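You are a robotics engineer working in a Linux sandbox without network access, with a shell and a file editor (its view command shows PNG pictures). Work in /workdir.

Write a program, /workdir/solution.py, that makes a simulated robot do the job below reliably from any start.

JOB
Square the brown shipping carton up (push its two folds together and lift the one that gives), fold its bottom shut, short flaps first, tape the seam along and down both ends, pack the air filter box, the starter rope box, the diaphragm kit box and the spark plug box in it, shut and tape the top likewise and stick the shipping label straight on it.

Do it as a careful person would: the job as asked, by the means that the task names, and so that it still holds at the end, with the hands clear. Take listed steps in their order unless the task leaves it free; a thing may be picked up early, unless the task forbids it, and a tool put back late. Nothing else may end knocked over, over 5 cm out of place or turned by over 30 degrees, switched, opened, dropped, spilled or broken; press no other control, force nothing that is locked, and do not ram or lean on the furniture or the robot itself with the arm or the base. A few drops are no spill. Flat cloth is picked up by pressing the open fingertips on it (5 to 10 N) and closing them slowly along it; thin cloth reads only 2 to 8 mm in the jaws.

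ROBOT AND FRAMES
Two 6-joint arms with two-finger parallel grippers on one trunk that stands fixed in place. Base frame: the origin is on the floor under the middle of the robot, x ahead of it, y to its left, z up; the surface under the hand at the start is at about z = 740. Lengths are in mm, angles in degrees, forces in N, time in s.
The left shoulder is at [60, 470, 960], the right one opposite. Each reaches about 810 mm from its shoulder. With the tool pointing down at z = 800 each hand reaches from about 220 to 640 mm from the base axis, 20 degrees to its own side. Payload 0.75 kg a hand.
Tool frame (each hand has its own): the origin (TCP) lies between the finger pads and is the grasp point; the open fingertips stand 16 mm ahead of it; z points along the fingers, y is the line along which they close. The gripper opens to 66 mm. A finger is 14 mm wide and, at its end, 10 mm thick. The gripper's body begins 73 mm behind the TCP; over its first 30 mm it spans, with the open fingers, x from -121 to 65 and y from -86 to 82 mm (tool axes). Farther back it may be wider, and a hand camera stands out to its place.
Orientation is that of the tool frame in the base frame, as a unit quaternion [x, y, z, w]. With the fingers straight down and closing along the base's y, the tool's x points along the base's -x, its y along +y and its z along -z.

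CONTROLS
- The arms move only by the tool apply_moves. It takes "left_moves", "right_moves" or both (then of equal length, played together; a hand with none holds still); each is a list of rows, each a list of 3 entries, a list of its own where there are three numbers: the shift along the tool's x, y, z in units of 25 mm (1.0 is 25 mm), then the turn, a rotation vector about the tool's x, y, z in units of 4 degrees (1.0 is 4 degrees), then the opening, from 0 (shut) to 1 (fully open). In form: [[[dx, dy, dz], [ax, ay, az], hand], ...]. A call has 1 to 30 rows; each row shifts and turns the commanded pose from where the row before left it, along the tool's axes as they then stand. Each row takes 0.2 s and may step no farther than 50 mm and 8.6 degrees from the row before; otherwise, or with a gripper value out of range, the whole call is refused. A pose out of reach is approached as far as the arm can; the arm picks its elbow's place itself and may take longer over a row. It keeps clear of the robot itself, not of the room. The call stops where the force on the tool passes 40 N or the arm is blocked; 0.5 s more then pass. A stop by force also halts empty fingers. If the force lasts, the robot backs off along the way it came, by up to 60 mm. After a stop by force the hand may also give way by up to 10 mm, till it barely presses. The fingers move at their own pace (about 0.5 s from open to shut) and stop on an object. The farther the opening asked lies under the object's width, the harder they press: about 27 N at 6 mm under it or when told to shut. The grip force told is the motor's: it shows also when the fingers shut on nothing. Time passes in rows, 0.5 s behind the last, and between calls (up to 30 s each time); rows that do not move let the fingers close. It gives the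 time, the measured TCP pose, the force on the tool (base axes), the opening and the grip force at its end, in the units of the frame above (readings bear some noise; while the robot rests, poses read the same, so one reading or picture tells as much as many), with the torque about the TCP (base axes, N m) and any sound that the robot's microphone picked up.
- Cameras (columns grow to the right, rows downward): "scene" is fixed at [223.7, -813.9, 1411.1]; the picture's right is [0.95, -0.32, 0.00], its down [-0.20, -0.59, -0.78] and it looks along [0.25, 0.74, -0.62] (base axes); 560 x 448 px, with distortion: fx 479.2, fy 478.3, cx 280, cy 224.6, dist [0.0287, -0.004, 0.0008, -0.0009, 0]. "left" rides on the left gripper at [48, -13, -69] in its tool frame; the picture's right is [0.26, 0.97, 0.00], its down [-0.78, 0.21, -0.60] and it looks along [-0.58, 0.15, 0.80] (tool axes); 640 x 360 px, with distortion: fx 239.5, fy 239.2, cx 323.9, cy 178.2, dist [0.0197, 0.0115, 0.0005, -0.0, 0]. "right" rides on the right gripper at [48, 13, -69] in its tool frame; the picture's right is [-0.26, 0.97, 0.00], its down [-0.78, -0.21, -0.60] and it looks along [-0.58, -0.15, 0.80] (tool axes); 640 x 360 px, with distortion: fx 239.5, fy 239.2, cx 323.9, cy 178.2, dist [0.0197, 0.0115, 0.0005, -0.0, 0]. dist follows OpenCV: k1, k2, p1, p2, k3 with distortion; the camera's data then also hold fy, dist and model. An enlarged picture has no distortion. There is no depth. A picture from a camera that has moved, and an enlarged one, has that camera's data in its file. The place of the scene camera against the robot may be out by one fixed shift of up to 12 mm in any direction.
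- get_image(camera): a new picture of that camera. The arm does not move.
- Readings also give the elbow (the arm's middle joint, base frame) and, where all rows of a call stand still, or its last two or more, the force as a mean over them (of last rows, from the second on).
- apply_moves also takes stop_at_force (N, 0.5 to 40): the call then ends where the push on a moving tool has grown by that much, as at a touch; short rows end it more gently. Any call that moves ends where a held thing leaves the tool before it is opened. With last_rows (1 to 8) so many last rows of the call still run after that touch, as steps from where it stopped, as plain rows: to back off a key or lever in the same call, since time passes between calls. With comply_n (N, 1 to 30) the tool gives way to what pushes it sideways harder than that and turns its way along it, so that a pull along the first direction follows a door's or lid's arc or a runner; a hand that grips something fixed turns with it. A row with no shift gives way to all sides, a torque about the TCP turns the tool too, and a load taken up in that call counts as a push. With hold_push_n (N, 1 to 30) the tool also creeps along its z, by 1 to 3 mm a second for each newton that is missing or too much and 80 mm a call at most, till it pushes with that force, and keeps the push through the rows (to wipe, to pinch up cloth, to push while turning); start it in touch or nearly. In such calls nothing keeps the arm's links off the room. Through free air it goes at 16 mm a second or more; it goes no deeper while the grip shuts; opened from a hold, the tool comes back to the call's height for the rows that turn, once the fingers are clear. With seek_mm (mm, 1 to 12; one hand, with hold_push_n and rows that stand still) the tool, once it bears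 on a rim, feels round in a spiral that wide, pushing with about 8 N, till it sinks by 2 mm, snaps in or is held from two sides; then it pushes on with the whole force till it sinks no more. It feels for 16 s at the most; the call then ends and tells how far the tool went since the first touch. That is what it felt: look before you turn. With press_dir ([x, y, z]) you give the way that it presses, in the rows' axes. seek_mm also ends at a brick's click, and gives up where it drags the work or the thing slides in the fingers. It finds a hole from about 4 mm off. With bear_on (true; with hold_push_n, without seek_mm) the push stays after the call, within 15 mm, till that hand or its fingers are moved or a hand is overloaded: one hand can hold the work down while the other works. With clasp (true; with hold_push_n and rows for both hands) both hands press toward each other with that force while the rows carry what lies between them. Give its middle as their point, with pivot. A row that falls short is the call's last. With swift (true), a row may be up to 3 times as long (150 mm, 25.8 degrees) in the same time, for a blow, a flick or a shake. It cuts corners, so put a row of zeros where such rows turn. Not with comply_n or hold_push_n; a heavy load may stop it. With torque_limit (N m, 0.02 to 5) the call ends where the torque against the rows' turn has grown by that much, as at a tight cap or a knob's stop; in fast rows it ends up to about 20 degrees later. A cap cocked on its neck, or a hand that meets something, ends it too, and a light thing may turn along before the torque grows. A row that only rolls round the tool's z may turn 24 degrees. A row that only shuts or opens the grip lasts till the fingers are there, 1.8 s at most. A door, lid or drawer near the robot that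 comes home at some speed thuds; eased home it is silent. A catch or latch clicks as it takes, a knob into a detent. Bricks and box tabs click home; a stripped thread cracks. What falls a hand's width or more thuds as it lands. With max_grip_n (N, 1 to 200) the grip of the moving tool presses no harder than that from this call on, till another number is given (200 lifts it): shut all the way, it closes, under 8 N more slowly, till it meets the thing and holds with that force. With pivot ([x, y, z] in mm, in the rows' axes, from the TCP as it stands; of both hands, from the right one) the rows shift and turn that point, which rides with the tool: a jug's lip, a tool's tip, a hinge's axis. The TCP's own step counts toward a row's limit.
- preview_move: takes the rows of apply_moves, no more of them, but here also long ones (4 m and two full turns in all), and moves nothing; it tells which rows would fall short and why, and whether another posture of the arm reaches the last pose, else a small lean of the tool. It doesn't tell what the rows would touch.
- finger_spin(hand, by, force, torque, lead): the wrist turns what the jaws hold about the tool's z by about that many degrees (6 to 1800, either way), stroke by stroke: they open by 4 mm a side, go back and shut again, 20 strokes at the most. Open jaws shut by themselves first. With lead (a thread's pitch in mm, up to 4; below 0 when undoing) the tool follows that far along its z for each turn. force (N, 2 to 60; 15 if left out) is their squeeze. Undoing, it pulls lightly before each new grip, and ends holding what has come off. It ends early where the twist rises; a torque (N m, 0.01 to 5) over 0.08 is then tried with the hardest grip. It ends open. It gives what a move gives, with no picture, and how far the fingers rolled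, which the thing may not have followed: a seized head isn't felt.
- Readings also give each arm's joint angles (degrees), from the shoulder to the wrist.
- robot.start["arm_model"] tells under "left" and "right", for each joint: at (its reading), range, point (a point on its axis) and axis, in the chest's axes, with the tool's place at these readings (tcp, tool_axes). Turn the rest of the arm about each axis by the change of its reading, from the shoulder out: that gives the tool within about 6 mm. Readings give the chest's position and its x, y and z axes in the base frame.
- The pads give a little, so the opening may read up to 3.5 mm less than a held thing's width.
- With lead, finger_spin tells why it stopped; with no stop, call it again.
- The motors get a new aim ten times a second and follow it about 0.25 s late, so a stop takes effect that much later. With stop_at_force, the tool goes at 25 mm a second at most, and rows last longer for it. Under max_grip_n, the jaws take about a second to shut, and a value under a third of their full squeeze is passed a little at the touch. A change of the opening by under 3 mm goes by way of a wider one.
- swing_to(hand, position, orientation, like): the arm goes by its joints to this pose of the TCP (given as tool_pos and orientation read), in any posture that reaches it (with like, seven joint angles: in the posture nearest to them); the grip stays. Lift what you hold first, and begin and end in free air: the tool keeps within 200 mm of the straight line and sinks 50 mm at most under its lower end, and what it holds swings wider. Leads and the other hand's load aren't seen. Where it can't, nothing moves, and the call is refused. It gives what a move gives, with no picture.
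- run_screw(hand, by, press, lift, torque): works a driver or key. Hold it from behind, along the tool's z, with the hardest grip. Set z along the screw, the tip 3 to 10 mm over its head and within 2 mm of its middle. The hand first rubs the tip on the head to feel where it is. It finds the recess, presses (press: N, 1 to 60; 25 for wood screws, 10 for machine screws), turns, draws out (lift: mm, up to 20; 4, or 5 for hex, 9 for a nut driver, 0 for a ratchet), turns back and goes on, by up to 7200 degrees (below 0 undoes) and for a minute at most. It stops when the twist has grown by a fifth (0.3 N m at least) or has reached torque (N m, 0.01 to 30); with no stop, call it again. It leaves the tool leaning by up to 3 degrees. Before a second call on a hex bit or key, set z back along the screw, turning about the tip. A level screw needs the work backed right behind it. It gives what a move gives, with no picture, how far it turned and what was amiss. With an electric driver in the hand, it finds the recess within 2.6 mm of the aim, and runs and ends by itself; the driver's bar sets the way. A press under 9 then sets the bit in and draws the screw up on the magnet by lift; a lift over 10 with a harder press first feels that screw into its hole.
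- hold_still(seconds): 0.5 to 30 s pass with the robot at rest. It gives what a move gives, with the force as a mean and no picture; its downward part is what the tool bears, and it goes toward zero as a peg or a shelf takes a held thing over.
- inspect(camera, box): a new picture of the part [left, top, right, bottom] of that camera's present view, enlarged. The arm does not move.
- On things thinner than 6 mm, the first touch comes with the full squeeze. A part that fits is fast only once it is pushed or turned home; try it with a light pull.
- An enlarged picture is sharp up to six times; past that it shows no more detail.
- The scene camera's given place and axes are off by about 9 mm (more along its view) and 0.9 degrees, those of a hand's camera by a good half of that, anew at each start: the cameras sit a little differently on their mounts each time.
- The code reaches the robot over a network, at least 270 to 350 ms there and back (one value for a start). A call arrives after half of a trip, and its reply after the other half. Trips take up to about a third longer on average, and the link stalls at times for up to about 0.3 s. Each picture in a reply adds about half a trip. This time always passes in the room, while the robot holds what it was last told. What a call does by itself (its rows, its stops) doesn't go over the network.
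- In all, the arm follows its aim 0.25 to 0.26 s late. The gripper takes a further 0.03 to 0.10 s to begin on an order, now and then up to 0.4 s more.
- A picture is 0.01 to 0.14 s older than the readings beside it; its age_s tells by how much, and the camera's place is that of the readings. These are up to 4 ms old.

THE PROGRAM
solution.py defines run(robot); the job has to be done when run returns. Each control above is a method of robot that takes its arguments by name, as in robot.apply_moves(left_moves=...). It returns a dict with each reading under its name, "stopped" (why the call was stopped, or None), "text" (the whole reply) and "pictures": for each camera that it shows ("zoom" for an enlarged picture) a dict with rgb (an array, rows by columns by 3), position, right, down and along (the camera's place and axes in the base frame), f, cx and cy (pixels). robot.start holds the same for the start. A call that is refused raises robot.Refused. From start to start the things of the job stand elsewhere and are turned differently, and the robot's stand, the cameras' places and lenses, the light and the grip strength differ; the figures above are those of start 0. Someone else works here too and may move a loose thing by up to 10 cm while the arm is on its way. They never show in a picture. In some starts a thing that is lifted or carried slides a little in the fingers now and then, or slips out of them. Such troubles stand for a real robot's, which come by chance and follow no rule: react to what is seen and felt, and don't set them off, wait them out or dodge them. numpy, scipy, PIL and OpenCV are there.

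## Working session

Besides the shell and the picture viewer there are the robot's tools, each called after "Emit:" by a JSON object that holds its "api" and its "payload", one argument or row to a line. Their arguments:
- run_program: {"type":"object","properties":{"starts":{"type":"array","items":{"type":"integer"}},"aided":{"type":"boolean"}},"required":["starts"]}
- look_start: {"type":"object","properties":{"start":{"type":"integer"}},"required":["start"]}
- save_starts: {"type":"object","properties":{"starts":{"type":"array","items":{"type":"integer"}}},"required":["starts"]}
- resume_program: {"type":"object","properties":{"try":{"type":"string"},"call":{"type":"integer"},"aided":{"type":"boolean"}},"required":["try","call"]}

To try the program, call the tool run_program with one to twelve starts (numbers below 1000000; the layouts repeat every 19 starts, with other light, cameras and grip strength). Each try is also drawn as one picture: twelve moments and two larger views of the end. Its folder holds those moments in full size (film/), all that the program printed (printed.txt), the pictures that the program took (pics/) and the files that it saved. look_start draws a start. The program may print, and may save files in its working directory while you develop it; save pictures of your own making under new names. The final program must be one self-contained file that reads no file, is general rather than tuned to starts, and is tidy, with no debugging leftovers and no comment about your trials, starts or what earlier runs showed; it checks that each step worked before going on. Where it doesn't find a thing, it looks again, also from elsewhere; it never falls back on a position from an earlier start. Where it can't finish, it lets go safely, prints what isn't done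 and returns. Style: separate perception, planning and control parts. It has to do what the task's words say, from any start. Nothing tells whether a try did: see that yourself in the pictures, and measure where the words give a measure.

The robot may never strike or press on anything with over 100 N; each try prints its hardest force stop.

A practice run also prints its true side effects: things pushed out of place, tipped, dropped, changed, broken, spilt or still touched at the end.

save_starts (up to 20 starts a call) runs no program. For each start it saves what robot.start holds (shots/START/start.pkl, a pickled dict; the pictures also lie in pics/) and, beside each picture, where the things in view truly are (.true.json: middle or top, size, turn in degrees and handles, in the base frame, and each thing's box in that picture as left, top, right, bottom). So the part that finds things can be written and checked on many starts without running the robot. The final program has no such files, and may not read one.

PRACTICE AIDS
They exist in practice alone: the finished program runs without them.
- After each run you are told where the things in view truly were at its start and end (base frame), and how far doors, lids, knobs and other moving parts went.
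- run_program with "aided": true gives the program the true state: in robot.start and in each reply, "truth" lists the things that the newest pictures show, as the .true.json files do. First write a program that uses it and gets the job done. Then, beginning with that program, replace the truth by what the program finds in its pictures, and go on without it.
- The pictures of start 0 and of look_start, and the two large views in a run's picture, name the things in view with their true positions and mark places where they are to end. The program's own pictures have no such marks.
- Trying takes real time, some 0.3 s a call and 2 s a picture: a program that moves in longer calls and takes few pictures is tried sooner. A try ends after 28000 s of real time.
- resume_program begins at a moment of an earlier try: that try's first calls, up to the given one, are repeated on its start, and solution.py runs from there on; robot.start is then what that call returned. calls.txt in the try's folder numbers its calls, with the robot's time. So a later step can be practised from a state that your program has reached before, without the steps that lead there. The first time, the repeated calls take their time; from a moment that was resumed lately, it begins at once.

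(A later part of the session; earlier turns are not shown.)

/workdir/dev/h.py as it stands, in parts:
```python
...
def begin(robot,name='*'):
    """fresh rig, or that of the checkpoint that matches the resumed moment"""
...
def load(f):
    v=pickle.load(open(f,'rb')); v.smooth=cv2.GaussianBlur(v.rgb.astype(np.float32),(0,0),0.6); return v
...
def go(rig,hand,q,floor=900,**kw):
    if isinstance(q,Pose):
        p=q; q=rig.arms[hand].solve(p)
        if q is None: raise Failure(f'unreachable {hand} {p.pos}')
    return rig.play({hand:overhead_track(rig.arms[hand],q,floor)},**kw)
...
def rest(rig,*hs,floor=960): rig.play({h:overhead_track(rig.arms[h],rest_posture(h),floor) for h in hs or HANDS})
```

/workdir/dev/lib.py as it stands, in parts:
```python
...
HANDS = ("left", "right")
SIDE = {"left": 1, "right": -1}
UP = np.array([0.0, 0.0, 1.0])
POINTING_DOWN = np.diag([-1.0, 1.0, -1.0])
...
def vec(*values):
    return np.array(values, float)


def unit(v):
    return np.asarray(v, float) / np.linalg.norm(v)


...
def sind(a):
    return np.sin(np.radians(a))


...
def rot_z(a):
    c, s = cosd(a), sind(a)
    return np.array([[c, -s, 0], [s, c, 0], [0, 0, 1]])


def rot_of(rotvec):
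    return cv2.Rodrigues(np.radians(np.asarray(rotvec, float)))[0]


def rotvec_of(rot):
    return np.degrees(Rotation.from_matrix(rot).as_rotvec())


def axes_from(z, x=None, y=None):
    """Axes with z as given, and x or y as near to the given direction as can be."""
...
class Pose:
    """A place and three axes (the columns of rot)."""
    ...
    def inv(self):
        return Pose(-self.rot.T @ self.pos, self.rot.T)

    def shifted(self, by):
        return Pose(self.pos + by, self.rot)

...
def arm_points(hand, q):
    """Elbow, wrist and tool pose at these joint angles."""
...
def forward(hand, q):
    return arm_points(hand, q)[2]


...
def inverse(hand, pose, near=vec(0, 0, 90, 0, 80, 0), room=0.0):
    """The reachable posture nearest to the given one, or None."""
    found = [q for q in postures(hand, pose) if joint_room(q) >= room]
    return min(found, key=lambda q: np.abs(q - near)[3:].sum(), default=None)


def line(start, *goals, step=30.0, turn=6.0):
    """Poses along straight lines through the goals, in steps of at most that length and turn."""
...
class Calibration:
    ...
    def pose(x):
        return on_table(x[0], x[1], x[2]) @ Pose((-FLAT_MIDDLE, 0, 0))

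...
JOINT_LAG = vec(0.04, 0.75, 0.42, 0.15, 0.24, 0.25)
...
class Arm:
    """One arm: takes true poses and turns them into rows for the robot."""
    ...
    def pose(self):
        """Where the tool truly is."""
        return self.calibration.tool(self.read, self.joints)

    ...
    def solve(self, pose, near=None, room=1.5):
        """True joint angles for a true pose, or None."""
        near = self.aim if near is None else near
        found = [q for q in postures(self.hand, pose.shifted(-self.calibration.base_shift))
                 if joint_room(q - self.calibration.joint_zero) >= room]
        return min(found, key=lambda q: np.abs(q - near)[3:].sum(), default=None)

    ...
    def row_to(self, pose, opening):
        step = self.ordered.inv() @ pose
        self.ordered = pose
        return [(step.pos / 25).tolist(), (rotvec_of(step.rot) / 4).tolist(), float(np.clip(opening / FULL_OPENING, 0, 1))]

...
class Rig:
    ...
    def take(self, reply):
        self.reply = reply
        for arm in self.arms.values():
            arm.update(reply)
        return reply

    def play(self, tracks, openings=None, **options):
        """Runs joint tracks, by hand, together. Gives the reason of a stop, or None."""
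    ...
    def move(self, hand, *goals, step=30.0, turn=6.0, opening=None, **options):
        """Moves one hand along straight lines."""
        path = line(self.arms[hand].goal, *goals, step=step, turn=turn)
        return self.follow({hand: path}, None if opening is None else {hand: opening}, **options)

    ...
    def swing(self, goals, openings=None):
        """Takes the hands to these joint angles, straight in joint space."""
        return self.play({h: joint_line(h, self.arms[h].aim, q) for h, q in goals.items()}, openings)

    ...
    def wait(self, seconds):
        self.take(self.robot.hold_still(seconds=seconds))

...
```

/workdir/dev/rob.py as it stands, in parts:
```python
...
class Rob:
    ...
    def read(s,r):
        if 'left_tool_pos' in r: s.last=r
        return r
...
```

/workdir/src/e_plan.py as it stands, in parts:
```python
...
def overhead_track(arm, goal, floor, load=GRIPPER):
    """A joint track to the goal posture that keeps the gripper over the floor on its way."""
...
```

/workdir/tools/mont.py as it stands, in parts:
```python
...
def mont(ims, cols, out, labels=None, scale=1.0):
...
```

Emit:
{"api": "resume_program", "payload": {
  "try": "008_start14",
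  "call": 39,
  "aided": true
}}

```text
start 14: the program ran to its end; ended at 129 s after 24 calls; force stops 0; side effects: parcel left is still touched; picture: runs/010_start14/film.png
truly, at the start (base frame, mm): brown shipping carton middle [405.0, 55.0, 742.0], turned -90.0 degrees; air filter box middle [289.0, 320.0, 757.0], turned -90.0 degrees; brown shipping carton inside top [360.0, 55.0, 818.0], turned -90.0 degrees; starter rope box middle [523.0, 217.0, 755.0], turned -177.0 degrees; diaphragm kit box middle [615.0, 103.0, 751.0], turned -94.0 degrees; spark plug box middle [427.0, 308.0, 753.0], turned 22.0 degrees; shipping label middle [605.0, -170.0, 815.0], turned -90.0 degrees; brown shipping carton back bottom flap middle [316.0, -95.0, 751.0], turned to 0.0 degrees (shut 90.0, open 0.0); brown shipping carton back wall middle [405.0, -95.0, 751.0], turned to 178.0 degrees (shut 90.0, open 0.0); brown shipping carton back top flap middle [494.0, -95.0, 751.0], turned to 0.0 degrees (shut 90.0, open 0.0); brown shipping carton front bottom flap middle [316.0, 55.0, 742.0], turned to 0.0 degrees (shut 90.0, open 0.0); brown shipping carton left bottom flap middle [320.0, 90.0, 748.0], turned to 0.0 degrees (shut 90.0, open 0.0); brown shipping carton left wall middle [405.0, 90.0, 748.0], turned to 2.0 degrees (shut 90.0, open 0.0); brown shipping carton front top flap middle [494.0, 55.0, 742.0], turned to 0.0 degrees (shut 90.0, open 0.0); brown shipping carton left top flap middle [490.0, 90.0, 748.0], turned to 0.0 degrees (shut 90.0, open 0.0); red tape gun middle [449.0, -346.0, 769.0], turned 10.0 degrees
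truly, at the end (base frame, mm): brown shipping carton middle [406.0, 56.0, 742.0], turned -90.0 degrees; air filter box middle [289.0, 320.0, 757.0], turned -90.0 degrees; brown shipping carton inside top [361.0, 56.0, 818.0], turned -90.0 degrees; starter rope box middle [523.0, 217.0, 755.0], turned -177.0 degrees; diaphragm kit box middle [615.0, 103.0, 751.0], turned -94.0 degrees; spark plug box middle [427.0, 308.0, 753.0], turned 22.0 degrees; shipping label middle [605.0, -170.0, 815.0], turned -90.0 degrees; brown shipping carton left wall middle [406.0, 91.0, 748.0], turned to 2.0 degrees (shut 90.0, open 0.0); brown shipping carton left bottom flap middle [321.0, 91.0, 748.0], turned to 0.0 degrees (shut 90.0, open 0.0); brown shipping carton left top flap middle [491.0, 90.0, 748.0], turned to 0.0 degrees (shut 90.0, open 0.0); brown shipping carton back wall middle [405.0, -94.0, 751.0], turned to 178.0 degrees (shut 90.0, open 0.0); brown shipping carton front bottom flap middle [317.0, 56.0, 742.0], turned to 0.0 degrees (shut 90.0, open 0.0); brown shipping carton front top flap middle [495.0, 55.0, 742.0], turned to 0.0 degrees (shut 90.0, open 0.0); brown shipping carton back bottom flap middle [316.0, -94.0, 751.0], turned to 0.0 degrees (shut 90.0, open 0.0); brown shipping carton back top flap middle [493.0, -95.0, 751.0], turned to 0.0 degrees (shut 90.0, open 0.0); red tape gun middle [449.0, -346.0, 769.0], turned 10.0 degrees
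truly, parts that move: brown shipping carton back bottom flap turns from 90 (shut) to 0 (open) degrees: 0 at the start, 0 to 0 on the way, 0 at the end; brown shipping carton back wall turns from 90 (shut) to 0 (open) degrees: 178 at the start, 178 to 178 on the way, 178 at the end; brown shipping carton back top flap turns from 90 (shut) to 0 (open) degrees: 0 at the start, 0 to 0 on the way, 0 at the end; brown shipping carton front bottom flap turns from 90 (shut) to 0 (open) degrees: 0 at the start, 0 to 0 on the way, 0 at the end; brown shipping carton left bottom flap turns from 90 (shut) to 0 (open) degrees: 0 at the start, 0 to 0 on the way, 0 at the end; brown shipping carton left wall turns from 90 (shut) to 0 (open) degrees: 2 at the start, 2 to 2 on the way, 2 at the end; brown shipping carton front top flap turns from 90 (shut) to 0 (open) degrees: 0 at the start, 0 to 0 on the way, 0 at the end; brown shipping carton left top flap turns from 90 (shut) to 0 (open) degrees: 0 at the start, 0 to 0 on the way, 0 at the end
resumed 008_start14/ck_cal.pkl
above t=109.1 l p[403.7 194.2 809.1] d[-1.3  1.  -2.8] r[0.3 0.5 0.3] F[ 3.5 -1.  -4.9] w66.0 
above t=109.1 r p[ 400.2 -235.1  814.9] d[-1.1  0.1 -0.9] r[-0.2  0.3  0.1] F[-3.5 -1.9  0.7] w65.9 
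down t=113.7 l p[406.8 187.4 759.6] d[ 1.9 -0.9  0.7] r[-0.2 -0.4  0.1] F[1.4 0.3 1. ] w66.0 
down t=113.7 r p[ 399.7 -225.1  759.3] d[-1.6  0.1 -1.4] r[-0.1  0.3  0.2] F[1.6 0.8 0. ] w65.9 
rW=2 lW=2 bW=178 B[l0 r-0 b0] T[l0 b0] c[405, 55, 742] y-90 t0
near t=115.6 l p[400.4 179.  757.2] d[-4.5  1.8 -1.7] r[0.3 0.8 0.1] F[-3.1  1.6  2. ] w66.0 
near t=115.6 r p[ 395.9 -222.1  758.8] d[-5.6 -4.9 -2. ] r[-0.7  1.1 -0.5] F[-3.5 -3.6  1.9] w65.9 
rW=2 lW=2 bW=178 B[l0 r-0 f0 b0] T[l0] c[405, 55, 742] y-90 t0
push t=116.6 l p[402.3 177.7 756.9] d[-2.6  3.4 -2. ] r[0.4 0.8 0.4] F[-2.7  2.7  3.5] w65.9 
push t=116.6 r p[ 395.8 -217.3  758.6] d[-5.7 -5.1 -2.2] r[-0.7  1.1 -0.6] F[-4.7 -3.6  1.1] w65.9 
rW=2 lW=2 bW=178 B[l0 r-0 f0 b0] T[l0] c[405, 55, 742] y-90 t0
th5 t=119.2 r p[ 394.2 -215.   768.4] d[-7.3 -3.6 -2.3] r[-0.8  1.1 -0.1] F[ 5.5  3.8 -2.7] w65.9 
rW=2 lW=2 bW=178 B[l0 r-0 f0 b0] T[l0] c[405, 56, 742] y-90 t0
th10 t=120.8 r p[ 394.1 -213.4  782.2] d[-7.3 -3.1 -1.3] r[-0.5  1.  -0. ] F[ 4.4  3.2 -2.9] w65.9 
rW=2 lW=2 bW=178 B[l0 r-0 f0 b0] T[l0] c[406, 56, 742] y-90 t0
th20 t=122.6 r p[ 394.  -207.9  806.1] d[-7.5 -3.  -2.3] r[-0.3  1.1  0.1] F[ 3.7  3.4 -2.9] w65.9 
rW=2 lW=2 bW=178 B[l0 r-0 f0 b0] T[l0 f0] c[406, 56, 742] y-90 t0
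th30 t=124.4 r p[ 393.7 -197.9  829.1] d[-7.9 -2.8 -2.4] r[-0.5  1.2  0.1] F[ 5.   3.6 -1.9] w65.9 
rW=2 lW=2 bW=178 B[l0 r-0 f0 b0] T[l0 f0] c[406, 56, 742] y-90 t0
th45 t=126.6 r p[ 394.9 -177.   858.9] d[-6.9 -3.8 -2.6] r[-0.4  1.3  0.2] F[-0.1  0.4 -3.8] w65.9 
rW=2 lW=2 bW=178 B[l0 r-0 f0 b0] T[l0 f0] c[406, 56, 742] y-90 t0
CK half 010_start14 call 63 t 129.3
```

```bash
cd /workdir; cat > solution.py <<'EOF'
import sys; sys.path.insert(0,'/workdir/dev')
from h import *
def run(robot):
    rig,st=begin(robot,'cal'); lib.JOINT_LAG[:]=0
    rs=np.random.RandomState(1); D=[]
    def rec(tag):
        D.append((tag,rig.reply['t'],{h:(inverse(h,rig.arms[h].ordered,rig.arms[h].joints,-5),inverse(h,rig.arms[h].read,rig.arms[h].joints,-5),rig.arms[h].joints,rig.arms[h].force) for h in HANDS}))
    for pos,R in (((400,190,860),POINTING_DOWN),((300,330,1000),POINTING_DOWN),((480,200,900),None)):
        Q={h:rig.arms[h].solve(Pose(vec(*pos)*(1,SIDE[h],1),R if R is not None else axes_from((.3,-SIDE[h],-.3),x=(0,0,-1)))) for h in HANDS}
        rig.swing(Q); rec('go')
        d={h:np.zeros(6) for h in HANDS}
        for k in range(45):
            sc=(0.3,1,2.5)[k%3]
            for h in HANDS: d[h]=np.clip(d[h]+rs.randn(6)*sc,-4,4)
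            rig.play({h:[Q[h]+d[h]]*1 for h in HANDS}); rec('s')
            if k%9==4: rig.wait(3); rec('w')
    pickle.dump(D,open('D.pkl','wb'))
EOF
```

```text
(no output)
```

Emit:
{"api": "resume_program", "payload": {
  "try": "008_start14",
  "call": 39
}}

```text
start 14: the program ran to its end; ended at 305 s after 153 calls; force stops 0; side effects: none; picture: runs/011_start14/film.png
truly, at the start (base frame, mm): brown shipping carton middle [405.0, 55.0, 742.0], turned -90.0 degrees; air filter box middle [289.0, 320.0, 757.0], turned -90.0 degrees; brown shipping carton inside top [360.0, 55.0, 818.0], turned -90.0 degrees; starter rope box middle [523.0, 217.0, 755.0], turned -177.0 degrees; diaphragm kit box middle [615.0, 103.0, 751.0], turned -94.0 degrees; spark plug box middle [427.0, 308.0, 753.0], turned 22.0 degrees; shipping label middle [605.0, -170.0, 815.0], turned -90.0 degrees; brown shipping carton back bottom flap middle [316.0, -95.0, 751.0], turned to 0.0 degrees (shut 90.0, open 0.0); brown shipping carton back wall middle [405.0, -95.0, 751.0], turned to 178.0 degrees (shut 90.0, open 0.0); brown shipping carton back top flap middle [494.0, -95.0, 751.0], turned to 0.0 degrees (shut 90.0, open 0.0); brown shipping carton front bottom flap middle [316.0, 55.0, 742.0], turned to 0.0 degrees (shut 90.0, open 0.0); brown shipping carton left bottom flap middle [320.0, 90.0, 748.0], turned to 0.0 degrees (shut 90.0, open 0.0); brown shipping carton left wall middle [405.0, 90.0, 748.0], turned to 2.0 degrees (shut 90.0, open 0.0); brown shipping carton front top flap middle [494.0, 55.0, 742.0], turned to 0.0 degrees (shut 90.0, open 0.0); brown shipping carton left top flap middle [490.0, 90.0, 748.0], turned to 0.0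 degrees (shut 90.0, open 0.0); red tape gun middle [449.0, -346.0, 769.0], turned 10.0 degrees
truly, at the end (base frame, mm): brown shipping carton middle [405.0, 55.0, 742.0], turned -90.0 degrees; air filter box middle [289.0, 320.0, 757.0], turned -90.0 degrees; brown shipping carton inside top [360.0, 55.0, 818.0], turned -90.0 degrees; starter rope box middle [523.0, 217.0, 755.0], turned -177.0 degrees; diaphragm kit box middle [615.0, 103.0, 751.0], turned -94.0 degrees; spark plug box middle [427.0, 308.0, 753.0], turned 22.0 degrees; shipping label middle [605.0, -170.0, 815.0], turned -90.0 degrees; brown shipping carton left top flap middle [490.0, 90.0, 748.0], turned to 0.0 degrees (shut 90.0, open 0.0); label feeder middle [631.0, -170.0, 777.0], turned -90.0 degrees; red tape gun middle [449.0, -346.0, 769.0], turned 10.0 degrees; brown shipping carton left wall middle [405.0, 90.0, 748.0], turned to 2.0 degrees (shut 90.0, open 0.0); brown shipping carton back top flap middle [494.0, -95.0, 751.0], turned to 0.0 degrees (shut 90.0, open 0.0); brown shipping carton front top flap middle [494.0, 55.0, 742.0], turned to 0.0 degrees (shut 90.0, open 0.0); brown shipping carton back wall middle [405.0, -95.0, 751.0], turned to 178.0 degrees (shut 90.0, open 0.0); brown shipping carton left bottom flap middle [320.0, 90.0, 748.0], turned to 0.0 degrees (shut 90.0, open 0.0); brown shipping carton front bottom flap middle [316.0, 55.0, 742.0], turned to 0.0 degrees (shut 90.0, open 0.0)
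truly, parts that move: brown shipping carton back bottom flap turns from 90 (shut) to 0 (open) degrees: 0 at the start, 0 to 0 on the way, 0 at the end; brown shipping carton back wall turns from 90 (shut) to 0 (open) degrees: 178 at the start, 178 to 178 on the way, 178 at the end; brown shipping carton back top flap turns from 90 (shut) to 0 (open) degrees: 0 at the start, 0 to 0 on the way, 0 at the end; brown shipping carton front bottom flap turns from 90 (shut) to 0 (open) degrees: 0 at the start, 0 to 0 on the way, 0 at the end; brown shipping carton left bottom flap turns from 90 (shut) to 0 (open) degrees: 0 at the start, 0 to 0 on the way, 0 at the end; brown shipping carton left wall turns from 90 (shut) to 0 (open) degrees: 2 at the start, 2 to 2 on the way, 2 at the end; brown shipping carton front top flap turns from 90 (shut) to 0 (open) degrees: 0 at the start, 0 to 0 on the way, 0 at the end; brown shipping carton left top flap turns from 90 (shut) to 0 (open) degrees: 0 at the start, 0 to 0 on the way, 0 at the end
resumed 008_start14/ck_cal.pkl
```

```bash
cd /workdir; cat > dev/plot.py <<'EOF'
import numpy as np,cv2
def scatter(series,w=420,h=300,title='',xr=None,yr=None,lines=False):
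    im=np.full((h,w,3),255,np.uint8); X=np.concatenate([s[0] for s in series]); Y=np.concatenate([s[1] for s in series])
    xr=xr or (X.min()-1e-6,X.max()+1e-6); yr=yr or (Y.min()-1e-6,Y.max()+1e-6)
    f=lambda x,y:(int(30+(x-xr[0])/(xr[1]-xr[0])*(w-40)),int(h-20-(y-yr[0])/(yr[1]-yr[0])*(h-40)))
    cv2.line(im,f(xr[0],0),f(xr[1],0),(200,200,200)); cv2.line(im,f(0,yr[0]),f(0,yr[1]),(200,200,200))
    for k,s in enumerate(series):
        c=[(220,0,0),(0,150,0),(0,0,220),(200,130,0),(150,0,150),(0,150,150)][k%6]
        P=[f(x,y) for x,y in zip(*s[:2])]
        for p in P: cv2.circle(im,p,2,c,-1)
        if lines: cv2.polylines(im,[np.array(P)],False,c)
    cv2.putText(im,f'{title} x[{xr[0]:.1f},{xr[1]:.1f}] y[{yr[0]:.2f},{yr[1]:.2f}]',(3,12),0,.42,(0,0,0)); return im
EOF
cat > dev/t12.py <<'EOF'
from h import *; from plot import *
sys.path.insert(0,'/workdir/tools'); from mont import mont
np.set_printoptions(precision=2)
D=pickle.load(open('/workdir/runs/011_start14/D.pkl','rb')); ims=[]
grp=np.cumsum([d[0]=='go' for d in D])
for h in HANDS:
    C=np.array([d[2][h][0] for d in D]); M=np.array([d[2][h][1] for d in D]); J=np.array([d[2][h][2] for d in D])
    print(h,'ik-j',(M-J).mean(0),(M-J).std(0))
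    w=[k for k,d in enumerate(D) if d[0]=='w']; print('creep',np.abs(M[w]-M[np.array(w)-1]).max(0))
    for j in range(6):
        S=[]
        for g in (1,2,3):
            k=np.array([i for i in range(1,len(D)) if grp[i]==g and D[i][0]=='s']); S.append((C[k,j]-M[k-1,j],C[k,j]-M[k,j]))
        ims.append(scatter(S,title=f'{h} J{j+1}',xr=(-5,5),yr=(-2,2)))
mont(ims,3,'/workdir/v/a.png')
EOF
cd dev; python3 t12.py
```

```text
left ik-j [ 0.01  0.01  0.01 -0.01 -0.03  0.05] [0.04 0.05 0.05 0.08 0.06 0.08]
creep [0.09 0.2  0.3  0.22 0.17 0.17]
right ik-j [ 0.   -0.    0.01  0.01 -0.04  0.04] [0.04 0.05 0.05 0.09 0.06 0.09]
creep [0.2  0.22 0.33 0.2  0.32 0.26]
```

View /workdir/v/a.png

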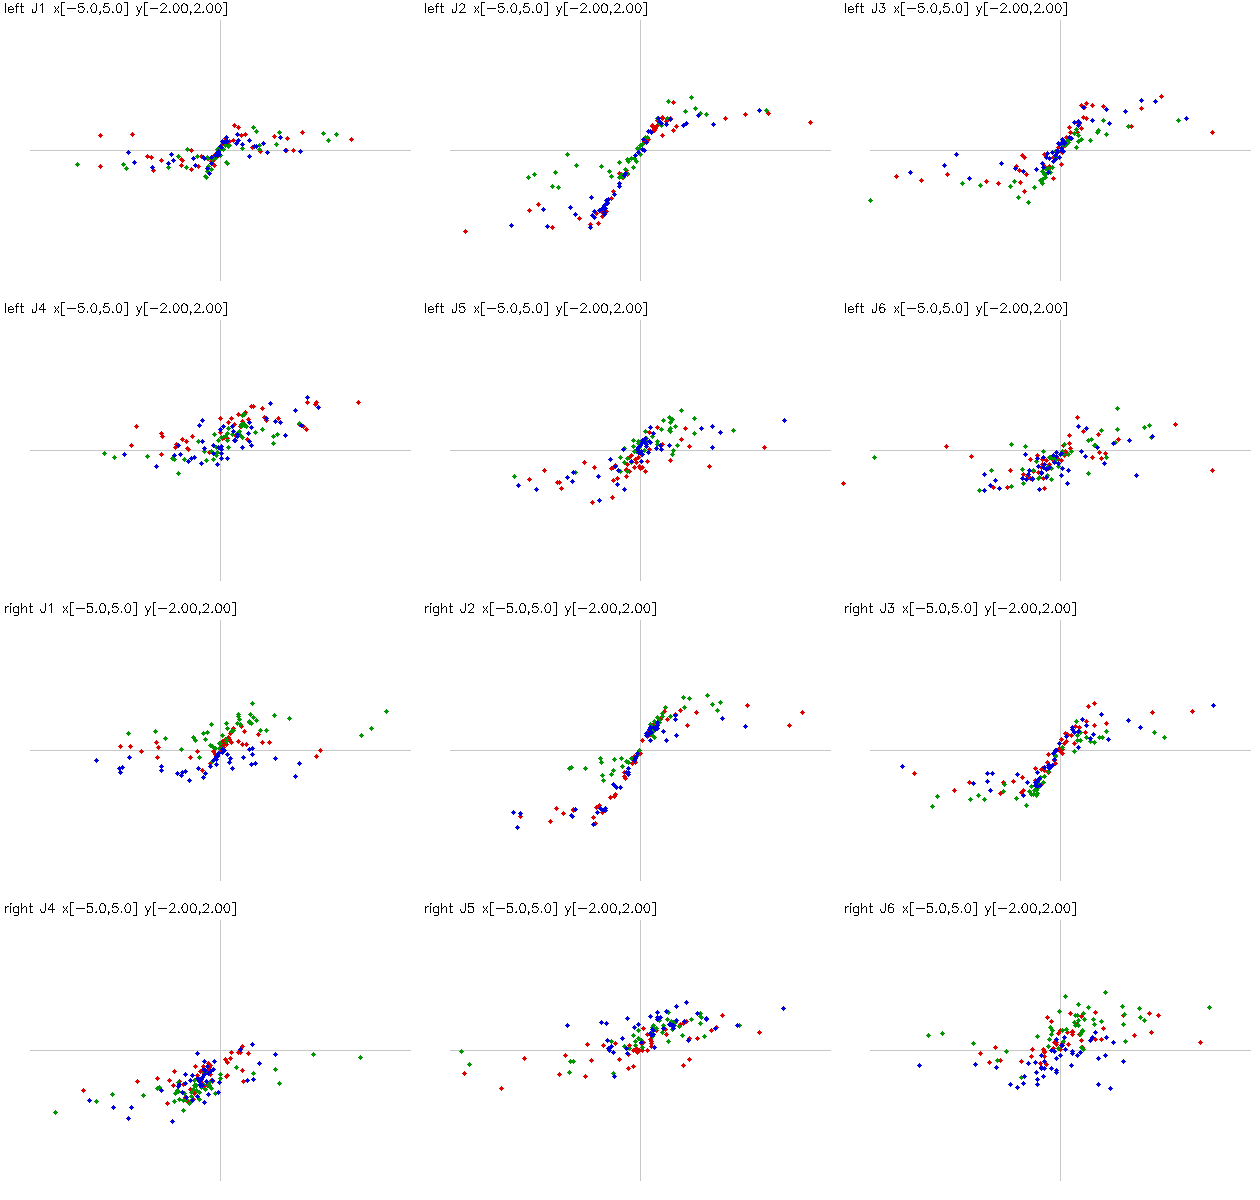

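```bash
cd /workdir; cat > dev/t13.py <<'EOF'
from h import *; from plot import *
sys.path.insert(0,'/workdir/tools'); from mont import mont
np.set_printoptions(precision=2)
D=pickle.load(open('/workdir/runs/011_start14/D.pkl','rb')); ims=[]
s=pickle.load(open('/workdir/shots/14/start.pkl','rb'))
grp=np.cumsum([d[0]=='go' for d in D])
for h in HANDS:
    C=np.array([d[2][h][0] for d in D]); M=np.array([d[2][h][1] for d in D]); F=np.array([d[2][h][3] for d in D])
    S0=Arm(h,s).read; CP=[S0.inv()@forward(h,c) for c in C]
    def cmd(x):
        S=Pose(S0.pos+x[:3],rot_of(x[3:6])@S0.rot); return np.array([inverse(h,S@p,c,-9) for p,c in zip(CP,C)])
    def res(x):
        Cc=cmd(x); f=np.tile(x[6:12],(len(D),1)); f[:,1]+=x[12]*sind(M[:,1]-20); b=np.zeros_like(f); b[:,1]=x[13]*sind(M[:,1]-20)+x[14]; b[:,2]=x[15]
        pred=np.clip(M[:-1],(Cc-b-f)[1:],(Cc-b+f)[1:]); return (M[1:]-pred)
    r=least_squares(lambda x:np.r_[res(x).ravel(),x[:3]*.02],np.r_[np.zeros(6),.2,.7,.6,.3,.3,.3,0,0,0,0]); print(h,r.x,res(r.x).std(0),'start rot',rotvec_of(POINTING_DOWN@S0.rot.T))
    Cc=cmd(r.x)
    for j in range(6):
        S=[]
        for g in (1,2,3):
            k=np.array([i for i in range(1,len(D)) if grp[i]==g and D[i][0]=='s']); S.append((Cc[k,j]-M[k-1,j],Cc[k,j]-M[k,j]))
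        k=np.array([i for i in range(1,len(D)) if D[i][0]=='w']); S.append((Cc[k,j]-M[k-1,j],Cc[k,j]-M[k,j]))
        ims.append(scatter(S,title=f'{h} J{j+1}',xr=(-5,5),yr=(-2,2)))
mont(ims,3,'/workdir/v/a.png')
EOF
cd dev; python3 t13.py
```

```text
left [ 1.59 -0.7   4.09 -0.13 -0.62 -0.05  0.15  0.71  0.42  0.19  0.25  0.2   0.38 -0.79 -0.45 -0.49] [0.1  0.1  0.13 0.16 0.15 0.18] start rot [-0.34 -0.69  0.11]
right [ 0.96  1.    6.08  0.78 -0.39 -0.04  0.13  0.69  0.44  0.17  0.18  0.14  0.35 -0.68 -0.54 -0.4 ] [0.1  0.09 0.12 0.16 0.17 0.19] start rot [ 0.8  -0.57 -0.34]
```

View /workdir/v/a.png

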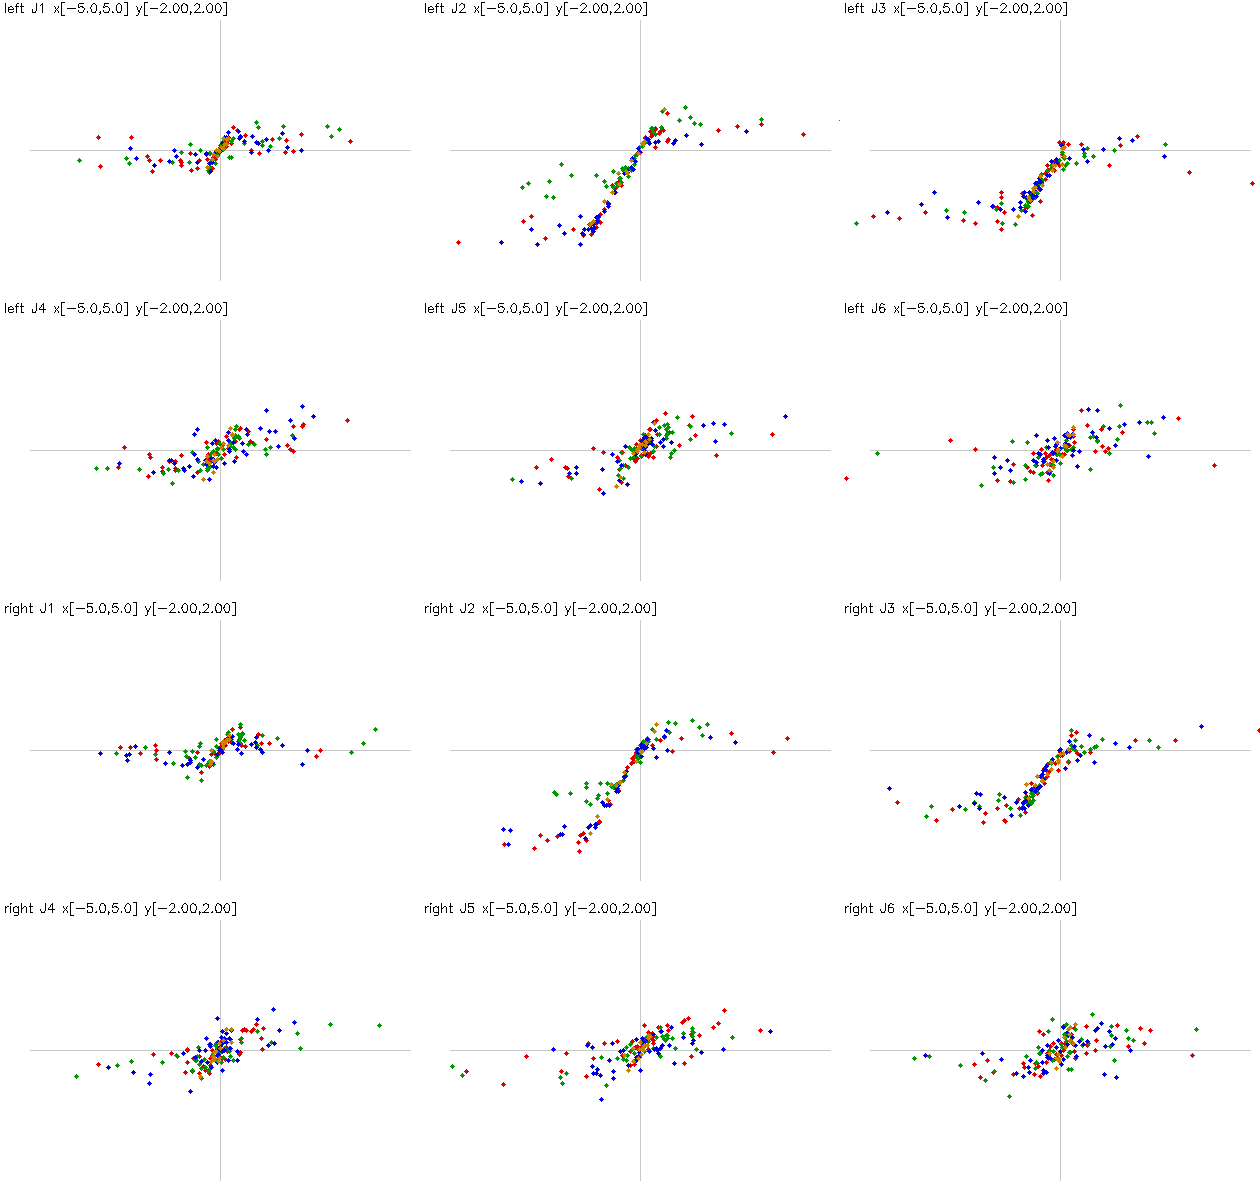

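```bash
cd /workdir; cat > solution.py <<'EOF'
import sys; sys.path.insert(0,'/workdir/dev')
from h import *
def run(robot):
    rig,st=begin(robot,'cal'); lib.JOINT_LAG[:]=0
    rs=np.random.RandomState(1); D=[]
    def rec(tag):
        D.append((tag,rig.reply['t'],{h:(inverse(h,rig.arms[h].ordered,rig.arms[h].joints,-5),inverse(h,rig.arms[h].read,rig.arms[h].joints,-5),rig.arms[h].joints,rig.arms[h].force,np.array(rig.reply[h+'_moment'])) for h in HANDS}))
    for h in HANDS:
        a=rig.arms[h]; P=Pose((340,400*SIDE[h],1000),POINTING_DOWN); q=inverse(h,P)
        rig.take(rig.robot.swing_to(hand=h,position=P.pos.tolist(),orientation=Rotation.from_matrix(P.rot).as_quat().tolist(),like=np.insert(q,2,0).tolist()))
        a.ordered=P; a.aim=q+a.calibration.joint_zero; print(h,rig.reply['t'],a.read.pos-P.pos,rotvec_of(a.read.rot@P.rot.T))
    for k in range(22):
        Q={}
        for h in HANDS:
            while True:
                z=unit((rs.uniform(-.3,1),-SIDE[h]*rs.uniform(-.3,1),-rs.uniform(0,1)))
                p=Pose((rs.uniform(300,480),SIDE[h]*rs.uniform(170,450),rs.uniform(930,1050)),axes_from(z,x=(-.3,0,-1))@rot_z(rs.uniform(-60,60)))
                q=rig.arms[h].solve(p,room=8)
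                if q is not None and q[4]>20 and abs(q[3])<90: Q[h]=q; break
        rig.play({h:overhead_track(rig.arms[h],Q[h],880) for h in HANDS}); rec('go')
        for i in range(2):
            rig.play({h:[Q[h]+rs.randn(6)*1.5] for h in HANDS}); rec('s')
    pickle.dump(D,open('D.pkl','wb'))
    rest(rig); a=rig.right
    def sh(tag): print(tag,'ord-read',a.ordered.pos-a.read.pos,rotvec_of(a.ordered.rot@a.read.rot.T),'true',a.pose.pos,'F',a.force,rig.reply['stopped'])
    go(rig,'right',Pose((400,-50,800),POINTING_DOWN),780,openings={'right':0}); sh('above')
    a.restart=lambda:None
    rig.move('right',Pose((400,-50,740),POINTING_DOWN),step=60,stop_at_force=8); sh('stop'); print(rig.reply['text'][-300:])
    a.ordered=a.read
    def raw(dz,**kw):
        rig.take(rig.robot.apply_moves(right_moves=[a.row_to(a.ordered.shifted(UP*dz),0)],**kw)); sh(f'dz{dz}')
    for dz in (0,-4,-4,-4,-4,8,8,8,30,-5,10): raw(dz)
EOF
```

```text
(no output)
```

Emit:
{"api": "resume_program", "payload": {
  "try": "008_start14",
  "call": 39
}}

```text
start 14: the program ran to its end; ended at 252 s after 82 calls; force stops 0; side effects: none; picture: runs/012_start14/film.png
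truly, at the start (base frame, mm): brown shipping carton middle [405.0, 55.0, 742.0], turned -90.0 degrees; air filter box middle [289.0, 320.0, 757.0], turned -90.0 degrees; brown shipping carton inside top [360.0, 55.0, 818.0], turned -90.0 degrees; starter rope box middle [523.0, 217.0, 755.0], turned -177.0 degrees; diaphragm kit box middle [615.0, 103.0, 751.0], turned -94.0 degrees; spark plug box middle [427.0, 308.0, 753.0], turned 22.0 degrees; shipping label middle [605.0, -170.0, 815.0], turned -90.0 degrees; brown shipping carton back bottom flap middle [316.0, -95.0, 751.0], turned to 0.0 degrees (shut 90.0, open 0.0); brown shipping carton back wall middle [405.0, -95.0, 751.0], turned to 178.0 degrees (shut 90.0, open 0.0); brown shipping carton back top flap middle [494.0, -95.0, 751.0], turned to 0.0 degrees (shut 90.0, open 0.0); brown shipping carton front bottom flap middle [316.0, 55.0, 742.0], turned to 0.0 degrees (shut 90.0, open 0.0); brown shipping carton left bottom flap middle [320.0, 90.0, 748.0], turned to 0.0 degrees (shut 90.0, open 0.0); brown shipping carton left wall middle [405.0, 90.0, 748.0], turned to 2.0 degrees (shut 90.0, open 0.0); brown shipping carton front top flap middle [494.0, 55.0, 742.0], turned to 0.0 degrees (shut 90.0, open 0.0); brown shipping carton left top flap middle [490.0, 90.0, 748.0], turned to 0.0 degrees (shut 90.0, open 0.0); red tape gun middle [449.0, -346.0, 769.0], turned 10.0 degrees
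truly, at the end (base frame, mm): brown shipping carton middle [405.0, 55.0, 742.0], turned -90.0 degrees; air filter box middle [289.0, 320.0, 757.0], turned -90.0 degrees; brown shipping carton inside top [360.0, 55.0, 818.0], turned -90.0 degrees; starter rope box middle [523.0, 217.0, 755.0], turned -177.0 degrees; diaphragm kit box middle [615.0, 103.0, 751.0], turned -94.0 degrees; spark plug box middle [427.0, 308.0, 753.0], turned 22.0 degrees; shipping label middle [605.0, -170.0, 815.0], turned -90.0 degrees; brown shipping carton back wall middle [405.0, -95.0, 751.0], turned to 178.0 degrees (shut 90.0, open 0.0); brown shipping carton back bottom flap middle [316.0, -95.0, 751.0], turned to 0.0 degrees (shut 90.0, open 0.0); brown shipping carton back top flap middle [493.0, -95.0, 751.0], turned to 0.0 degrees (shut 90.0, open 0.0); brown shipping carton front bottom flap middle [316.0, 55.0, 742.0], turned to 0.0 degrees (shut 90.0, open 0.0); brown shipping carton left wall middle [405.0, 90.0, 748.0], turned to 2.0 degrees (shut 90.0, open 0.0); brown shipping carton front top flap middle [494.0, 55.0, 742.0], turned to 0.0 degrees (shut 90.0, open 0.0); brown shipping carton left bottom flap middle [320.0, 90.0, 748.0], turned to 0.0 degrees (shut 90.0, open 0.0); brown shipping carton left top flap middle [490.0, 90.0, 748.0], turned to 0.0 degrees (shut 90.0, open 0.0); label feeder middle [631.0, -170.0, 777.0], turned -90.0 degrees
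truly, parts that move: brown shipping carton back bottom flap turns from 90 (shut) to 0 (open) degrees: 0 at the start, 0 to 0 on the way, 0 at the end; brown shipping carton back wall turns from 90 (shut) to 0 (open) degrees: 178 at the start, 178 to 178 on the way, 178 at the end; brown shipping carton back top flap turns from 90 (shut) to 0 (open) degrees: 0 at the start, 0 to 0 on the way, 0 at the end; brown shipping carton front bottom flap turns from 90 (shut) to 0 (open) degrees: 0 at the start, 0 to 0 on the way, 0 at the end; brown shipping carton left bottom flap turns from 90 (shut) to 0 (open) degrees: 0 at the start, 0 to 0 on the way, 0 at the end; brown shipping carton left wall turns from 90 (shut) to 0 (open) degrees: 2 at the start, 2 to 2 on the way, 2 at the end; brown shipping carton front top flap turns from 90 (shut) to 0 (open) degrees: 0 at the start, 0 to 0 on the way, 0 at the end; brown shipping carton left top flap turns from 90 (shut) to 0 (open) degrees: 0 at the start, 0 to 0 on the way, 0 at the end
resumed 008_start14/ck_cal.pkl
left 99.2 [-0.9  0.3 -0.6] [-0.1  0.5  0.2]
right 100.5 [-0.2  0.1  0.1] [ 0.2  0.1 -0.1]
above ord-read [3.4 3.9 8.2] [ 1.2 -0.8 -0.5] true [396.5 -53.9 791.9] F [-4.6 -5.6  1.4] None
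stop ord-read [  0.9   1.1 -26.8] [ 0.6 -0.4 -0.3] true [399.  -50.9 766.8] F [-0.3 -0.5  0.8] stopped in row 2 (right hand): the force on the tool changed by as much as was asked; the commanded pose now lies on the row's line, as far along as the tool got
 about the tool's z of: [120.0, -230.0]
chest position: [0.1, -0.1, 960.1]
chest axes: [[1.0, 0.0, 0.0], [0.0, 1.0, 0.0], [0.0, 0.0, 1.0]]
stopped in row 2 (right hand): the force on the tool changed by as much as was asked; the commanded pose now lies on the row's line, as far along as the tool got
dz0 ord-read [-0.1 -0.1  0. ] [0.  0.1 0. ] true [399.1 -50.8 766.8] F [-1.2 -1.4  0.3] None
dz-4 ord-read [-0.8 -1.1 -4.3] [-0.3  0.2 -0. ] true [399.9 -49.8 767.1] F [-0.8 -1.1  1.4] None
dz-4 ord-read [-1.  -1.3 -8.1] [-0.3  0.2 -0. ] true [400.1 -49.6 766.9] F [-6.  -8.5  7.6] None
dz-4 ord-read [ -1.6  -2.  -11.6] [-0.6  0.4 -0. ] true [400.7 -48.9 766.3] F [-5.6 -6.5 10.3] None
dz-4 ord-read [ -2.2  -3.  -15.8] [-0.8  0.6 -0. ] true [401.3 -47.9 766.5] F [-5.6 -6.9 14.9] None
dz8 ord-read [-2.2 -3.1 -7.9] [-0.8  0.6 -0. ] true [401.3 -47.9 766.6] F [-2.6 -2.4  8.4] None
dz8 ord-read [-1.3 -1.8  0. ] [-0.5  0.4 -0. ] true [400.4 -49.1 766.8] F [-0.1  0.6  1.2] None
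dz8 ord-read [0.7 1.  7.8] [ 0.3 -0.2  0. ] true [398.3 -51.9 767.1] F [ 0.9  1.3 -2.6] None
dz30 ord-read [ 2.7  3.6 13.6] [ 1.  -0.8  0. ] true [396.3 -54.4 791.3] F [ 0.2 -0.2 -2.7] None
dz-5 ord-read [2.3 3.2 8.2] [ 0.9 -0.7  0. ] true [396.7 -53.9 791.7] F [ 0.3 -0.1 -2.8] None
dz10 ord-read [ 3.   4.1 14.3] [ 1.2 -0.9  0. ] true [396.  -54.8 795.6] F [ 0.2  0.5 -3.1] None
```

```bash
cd /workdir; cat > dev/t14.py <<'EOF'
from h import *; from plot import *
sys.path.insert(0,'/workdir/tools'); from mont import mont
np.set_printoptions(precision=2)
D=pickle.load(open('/workdir/runs/012_start14/D.pkl','rb')); ims=[]
def jac(h,q):
    p=forward(h,q); return np.array([np.r_[(forward(h,q+e*.01).pos-p.pos)/1000,np.radians(rotvec_of(forward(h,q+e*.01).rot@p.rot.T))]/np.radians(.01) for e in np.eye(6)]).T
def lev(h,q):  # dz/dq of elbow, wrist, tcp  (m/rad)
    f=lambda q:np.array([arm_points(h,q)[0][2],arm_points(h,q)[1][2],arm_points(h,q)[2].pos[2]])
    return np.array([(f(q+e*.01)-f(q))/1000/np.radians(.01) for e in np.eye(6)])
for h in HANDS:
    C=np.array([d[2][h][0] for d in D]); M=np.array([d[2][h][1] for d in D]); W=np.array([np.r_[d[2][h][3],d[2][h][4]] for d in D])
    T=np.array([jac(h,m).T@w for m,w in zip(M,W)]); L=np.array([lev(h,m) for m in M])
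    for j in range(6):
        A=np.c_[(C-M)[:,j],np.ones(len(C)),L[:,j]]; x=np.linalg.lstsq(A,T[:,j],rcond=None)[0]; print(h,j,'Nm/deg',x,(A@x-T[:,j]).std().round(3),T[:,j].std().round(3))
    S0=Pose((340,400*SIDE[h],1000),POINTING_DOWN); CP=[S0.inv()@forward(h,c) for c in C]
    def cmd(x):
        S=Pose(S0.pos+x[:3],rot_of(x[3:6])@S0.rot); return np.array([inverse(h,S@p,c,-9) for p,c in zip(CP,C)])
    def res(x,E=1):
        Cc=cmd(x) if E else C; g=L@np.array([x[12],1,x[13]])
        b=g*np.r_[0,x[14:18],0]; f=x[6:12]+np.abs(g)*np.r_[0,x[18:20],0,0,0]
        pred=np.clip(M[:-1],(Cc-b-f)[1:],(Cc-b+f)[1:]); k=np.array([d[0]=='s' for d in D[1:]]); return (M[1:]-pred)[k]
    for E in (1,0):
        r=least_squares(lambda x:np.r_[res(x,E).ravel(),x[:3]*.02,x[3:6]*.001],np.r_[np.zeros(6),.2,.7,.6,.3,.3,.3,1,.3,1,1,1,1,0,0]); print(h,r.x[:6],'f',r.x[6:12],'m',r.x[12:14],'b',r.x[14:18],'fg',r.x[18:],res(r.x,E).std(0))
EOF
cd dev; python3 t14.py
```

```text
left 0 Nm/deg [-0.17  0.05  0.    0.    0.  ] 0.407 0.408
left 1 Nm/deg [-0.66 -1.01  2.51 -1.91 -0.46] 0.417 0.541
left 2 Nm/deg [-1.82  0.5   0.    0.61  3.69] 0.659 1.067
left 3 Nm/deg [-0.08 -0.03  0.    0.    0.22] 0.222 0.223
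left 4 Nm/deg [-0.19  0.03  0.    0.    0.18] 0.65 0.652
left 5 Nm/deg [-0.02  0.    0.    0.    0.  ] 0.03 0.031
left [ 0.38  0.43  0.61 -0.01 -0.16  0.05] f [0.16 0.14 0.25 0.17 0.25 0.21] m [1.69 1.25] b [1.01 0.72 1.76 1.08] fg [0.56 0.26] [0.12 0.12 0.17 0.19 0.18 0.21]
left [0. 0. 0. 0. 0. 0.] f [0.18 0.16 0.27 0.17 0.25 0.22] m [5.99 4.58] b [0.35 0.25 0.44 0.21] fg [0.2 0.1] [0.12 0.13 0.18 0.19 0.18 0.2 ]
right 0 Nm/deg [-0.51 -0.14  0.    0.    0.  ] 0.442 0.451
right 1 Nm/deg [-0.65 -0.49 -0.06  0.7  -1.25] 0.464 0.602
right 2 Nm/deg [-1.99 -0.33 -0.   -1.18  2.62] 0.546 1.098
right 3 Nm/deg [-0.11  0.    0.    0.    0.23] 0.245 0.247
right 4 Nm/deg [ 0.26 -0.05  0.    0.   -2.09] 0.649 0.662
right 5 Nm/deg [-0.02 -0.    0.    0.    0.  ] 0.036 0.036
right [ 0.32  0.2  -0.22  0.03 -0.05 -0.1 ] f [0.15 0.08 0.3  0.23 0.19 0.14] m [0.18 0.29] b [1.57 1.21 9.36 0.85] fg [1.17 0.53] [0.09 0.08 0.13 0.14 0.15 0.19]
right [0. 0. 0. 0. 0. 0.] f [0.16 0.05 0.24 0.24 0.18 0.15] m [-0.01  0.38] b [1.65 1.06 4.77 2.72] fg [1.22 0.65] [0.11 0.08 0.13 0.15 0.16 0.22]
```

```bash
cd /workdir; cat > dev/t15.py <<'EOF'
from h import *
np.set_printoptions(precision=2)
D=pickle.load(open('/workdir/runs/012_start14/D.pkl','rb'))
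def lev(h,q):
    f=lambda q:np.array([arm_points(h,q)[0][2],arm_points(h,q)[1][2],arm_points(h,q)[2].pos[2]])
    return np.array([(f(q+e*.01)-f(q))/1000/np.radians(.01) for e in np.eye(6)])
X={h:(np.array([d[2][h][0] for d in D]),np.array([d[2][h][1] for d in D])) for h in HANDS}
L={h:np.array([lev(h,m) for m in X[h][1]]) for h in HANDS}
k=np.array([d[0]=='s' for d in D[1:]])
def res(x,m):
    o=[]
    for h in HANDS:
        C,M=X[h]; g=L[h]@m; b=g*np.r_[0,x[6:10],0]; f=x[:6]+np.abs(g)*np.r_[0,x[10:12],0,0,0]
        o.append((M[1:]-np.clip(M[:-1],(C-b-f)[1:],(C-b+f)[1:]))[k])
    return np.vstack(o)
for m in ((.5,1,.5),(.8,1,.7),(.3,1,.3),(0,1,0.5)):
    r=least_squares(lambda x:res(x,np.array(m)).ravel(),np.r_[.2,.7,.6,.3,.3,.3,1,1,1,1,0,0]); print(m,r.x,res(r.x,np.array(m)).std(0))
    g=np.array([C-M for C,M in X.values()])[:,[i for i,d in enumerate(D) if d[0]=='go']]; 
for h in HANDS:
    C,M=X[h]; i=[i for i,d in enumerate(D) if d[0]=='go']; g=L[h]@np.array((.5,1,.5)); print(np.abs((C-M-g*np.r_[0,1.3,.9,2,1,0])[i]).mean(0))
EOF
cd dev; python3 t15.py
```

```text
(0.5, 1, 0.5) [0.17 0.11 0.36 0.2  0.22 0.19 1.43 0.96 3.8  1.88 0.91 0.25] [0.12 0.11 0.17 0.17 0.18 0.22]
(0.8, 1, 0.7) [0.17 0.12 0.34 0.2  0.22 0.19 1.22 0.85 2.72 1.35 0.77 0.24] [0.12 0.11 0.16 0.17 0.18 0.22]
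(0.3, 1, 0.3) [0.17 0.11 0.38 0.2  0.22 0.19 1.7  1.11 6.34 3.14 1.08 0.23] [0.12 0.11 0.17 0.17 0.18 0.22]
(0, 1, 0.5) [0.17 0.03 0.36 0.2  0.22 0.19 1.55 0.96 3.8  1.88 1.13 0.25] [0.12 0.12 0.17 0.17 0.18 0.22]
[0.17 0.59 0.47 0.35 0.23 0.26]
[0.14 0.61 0.47 0.3  0.27 0.28]
```

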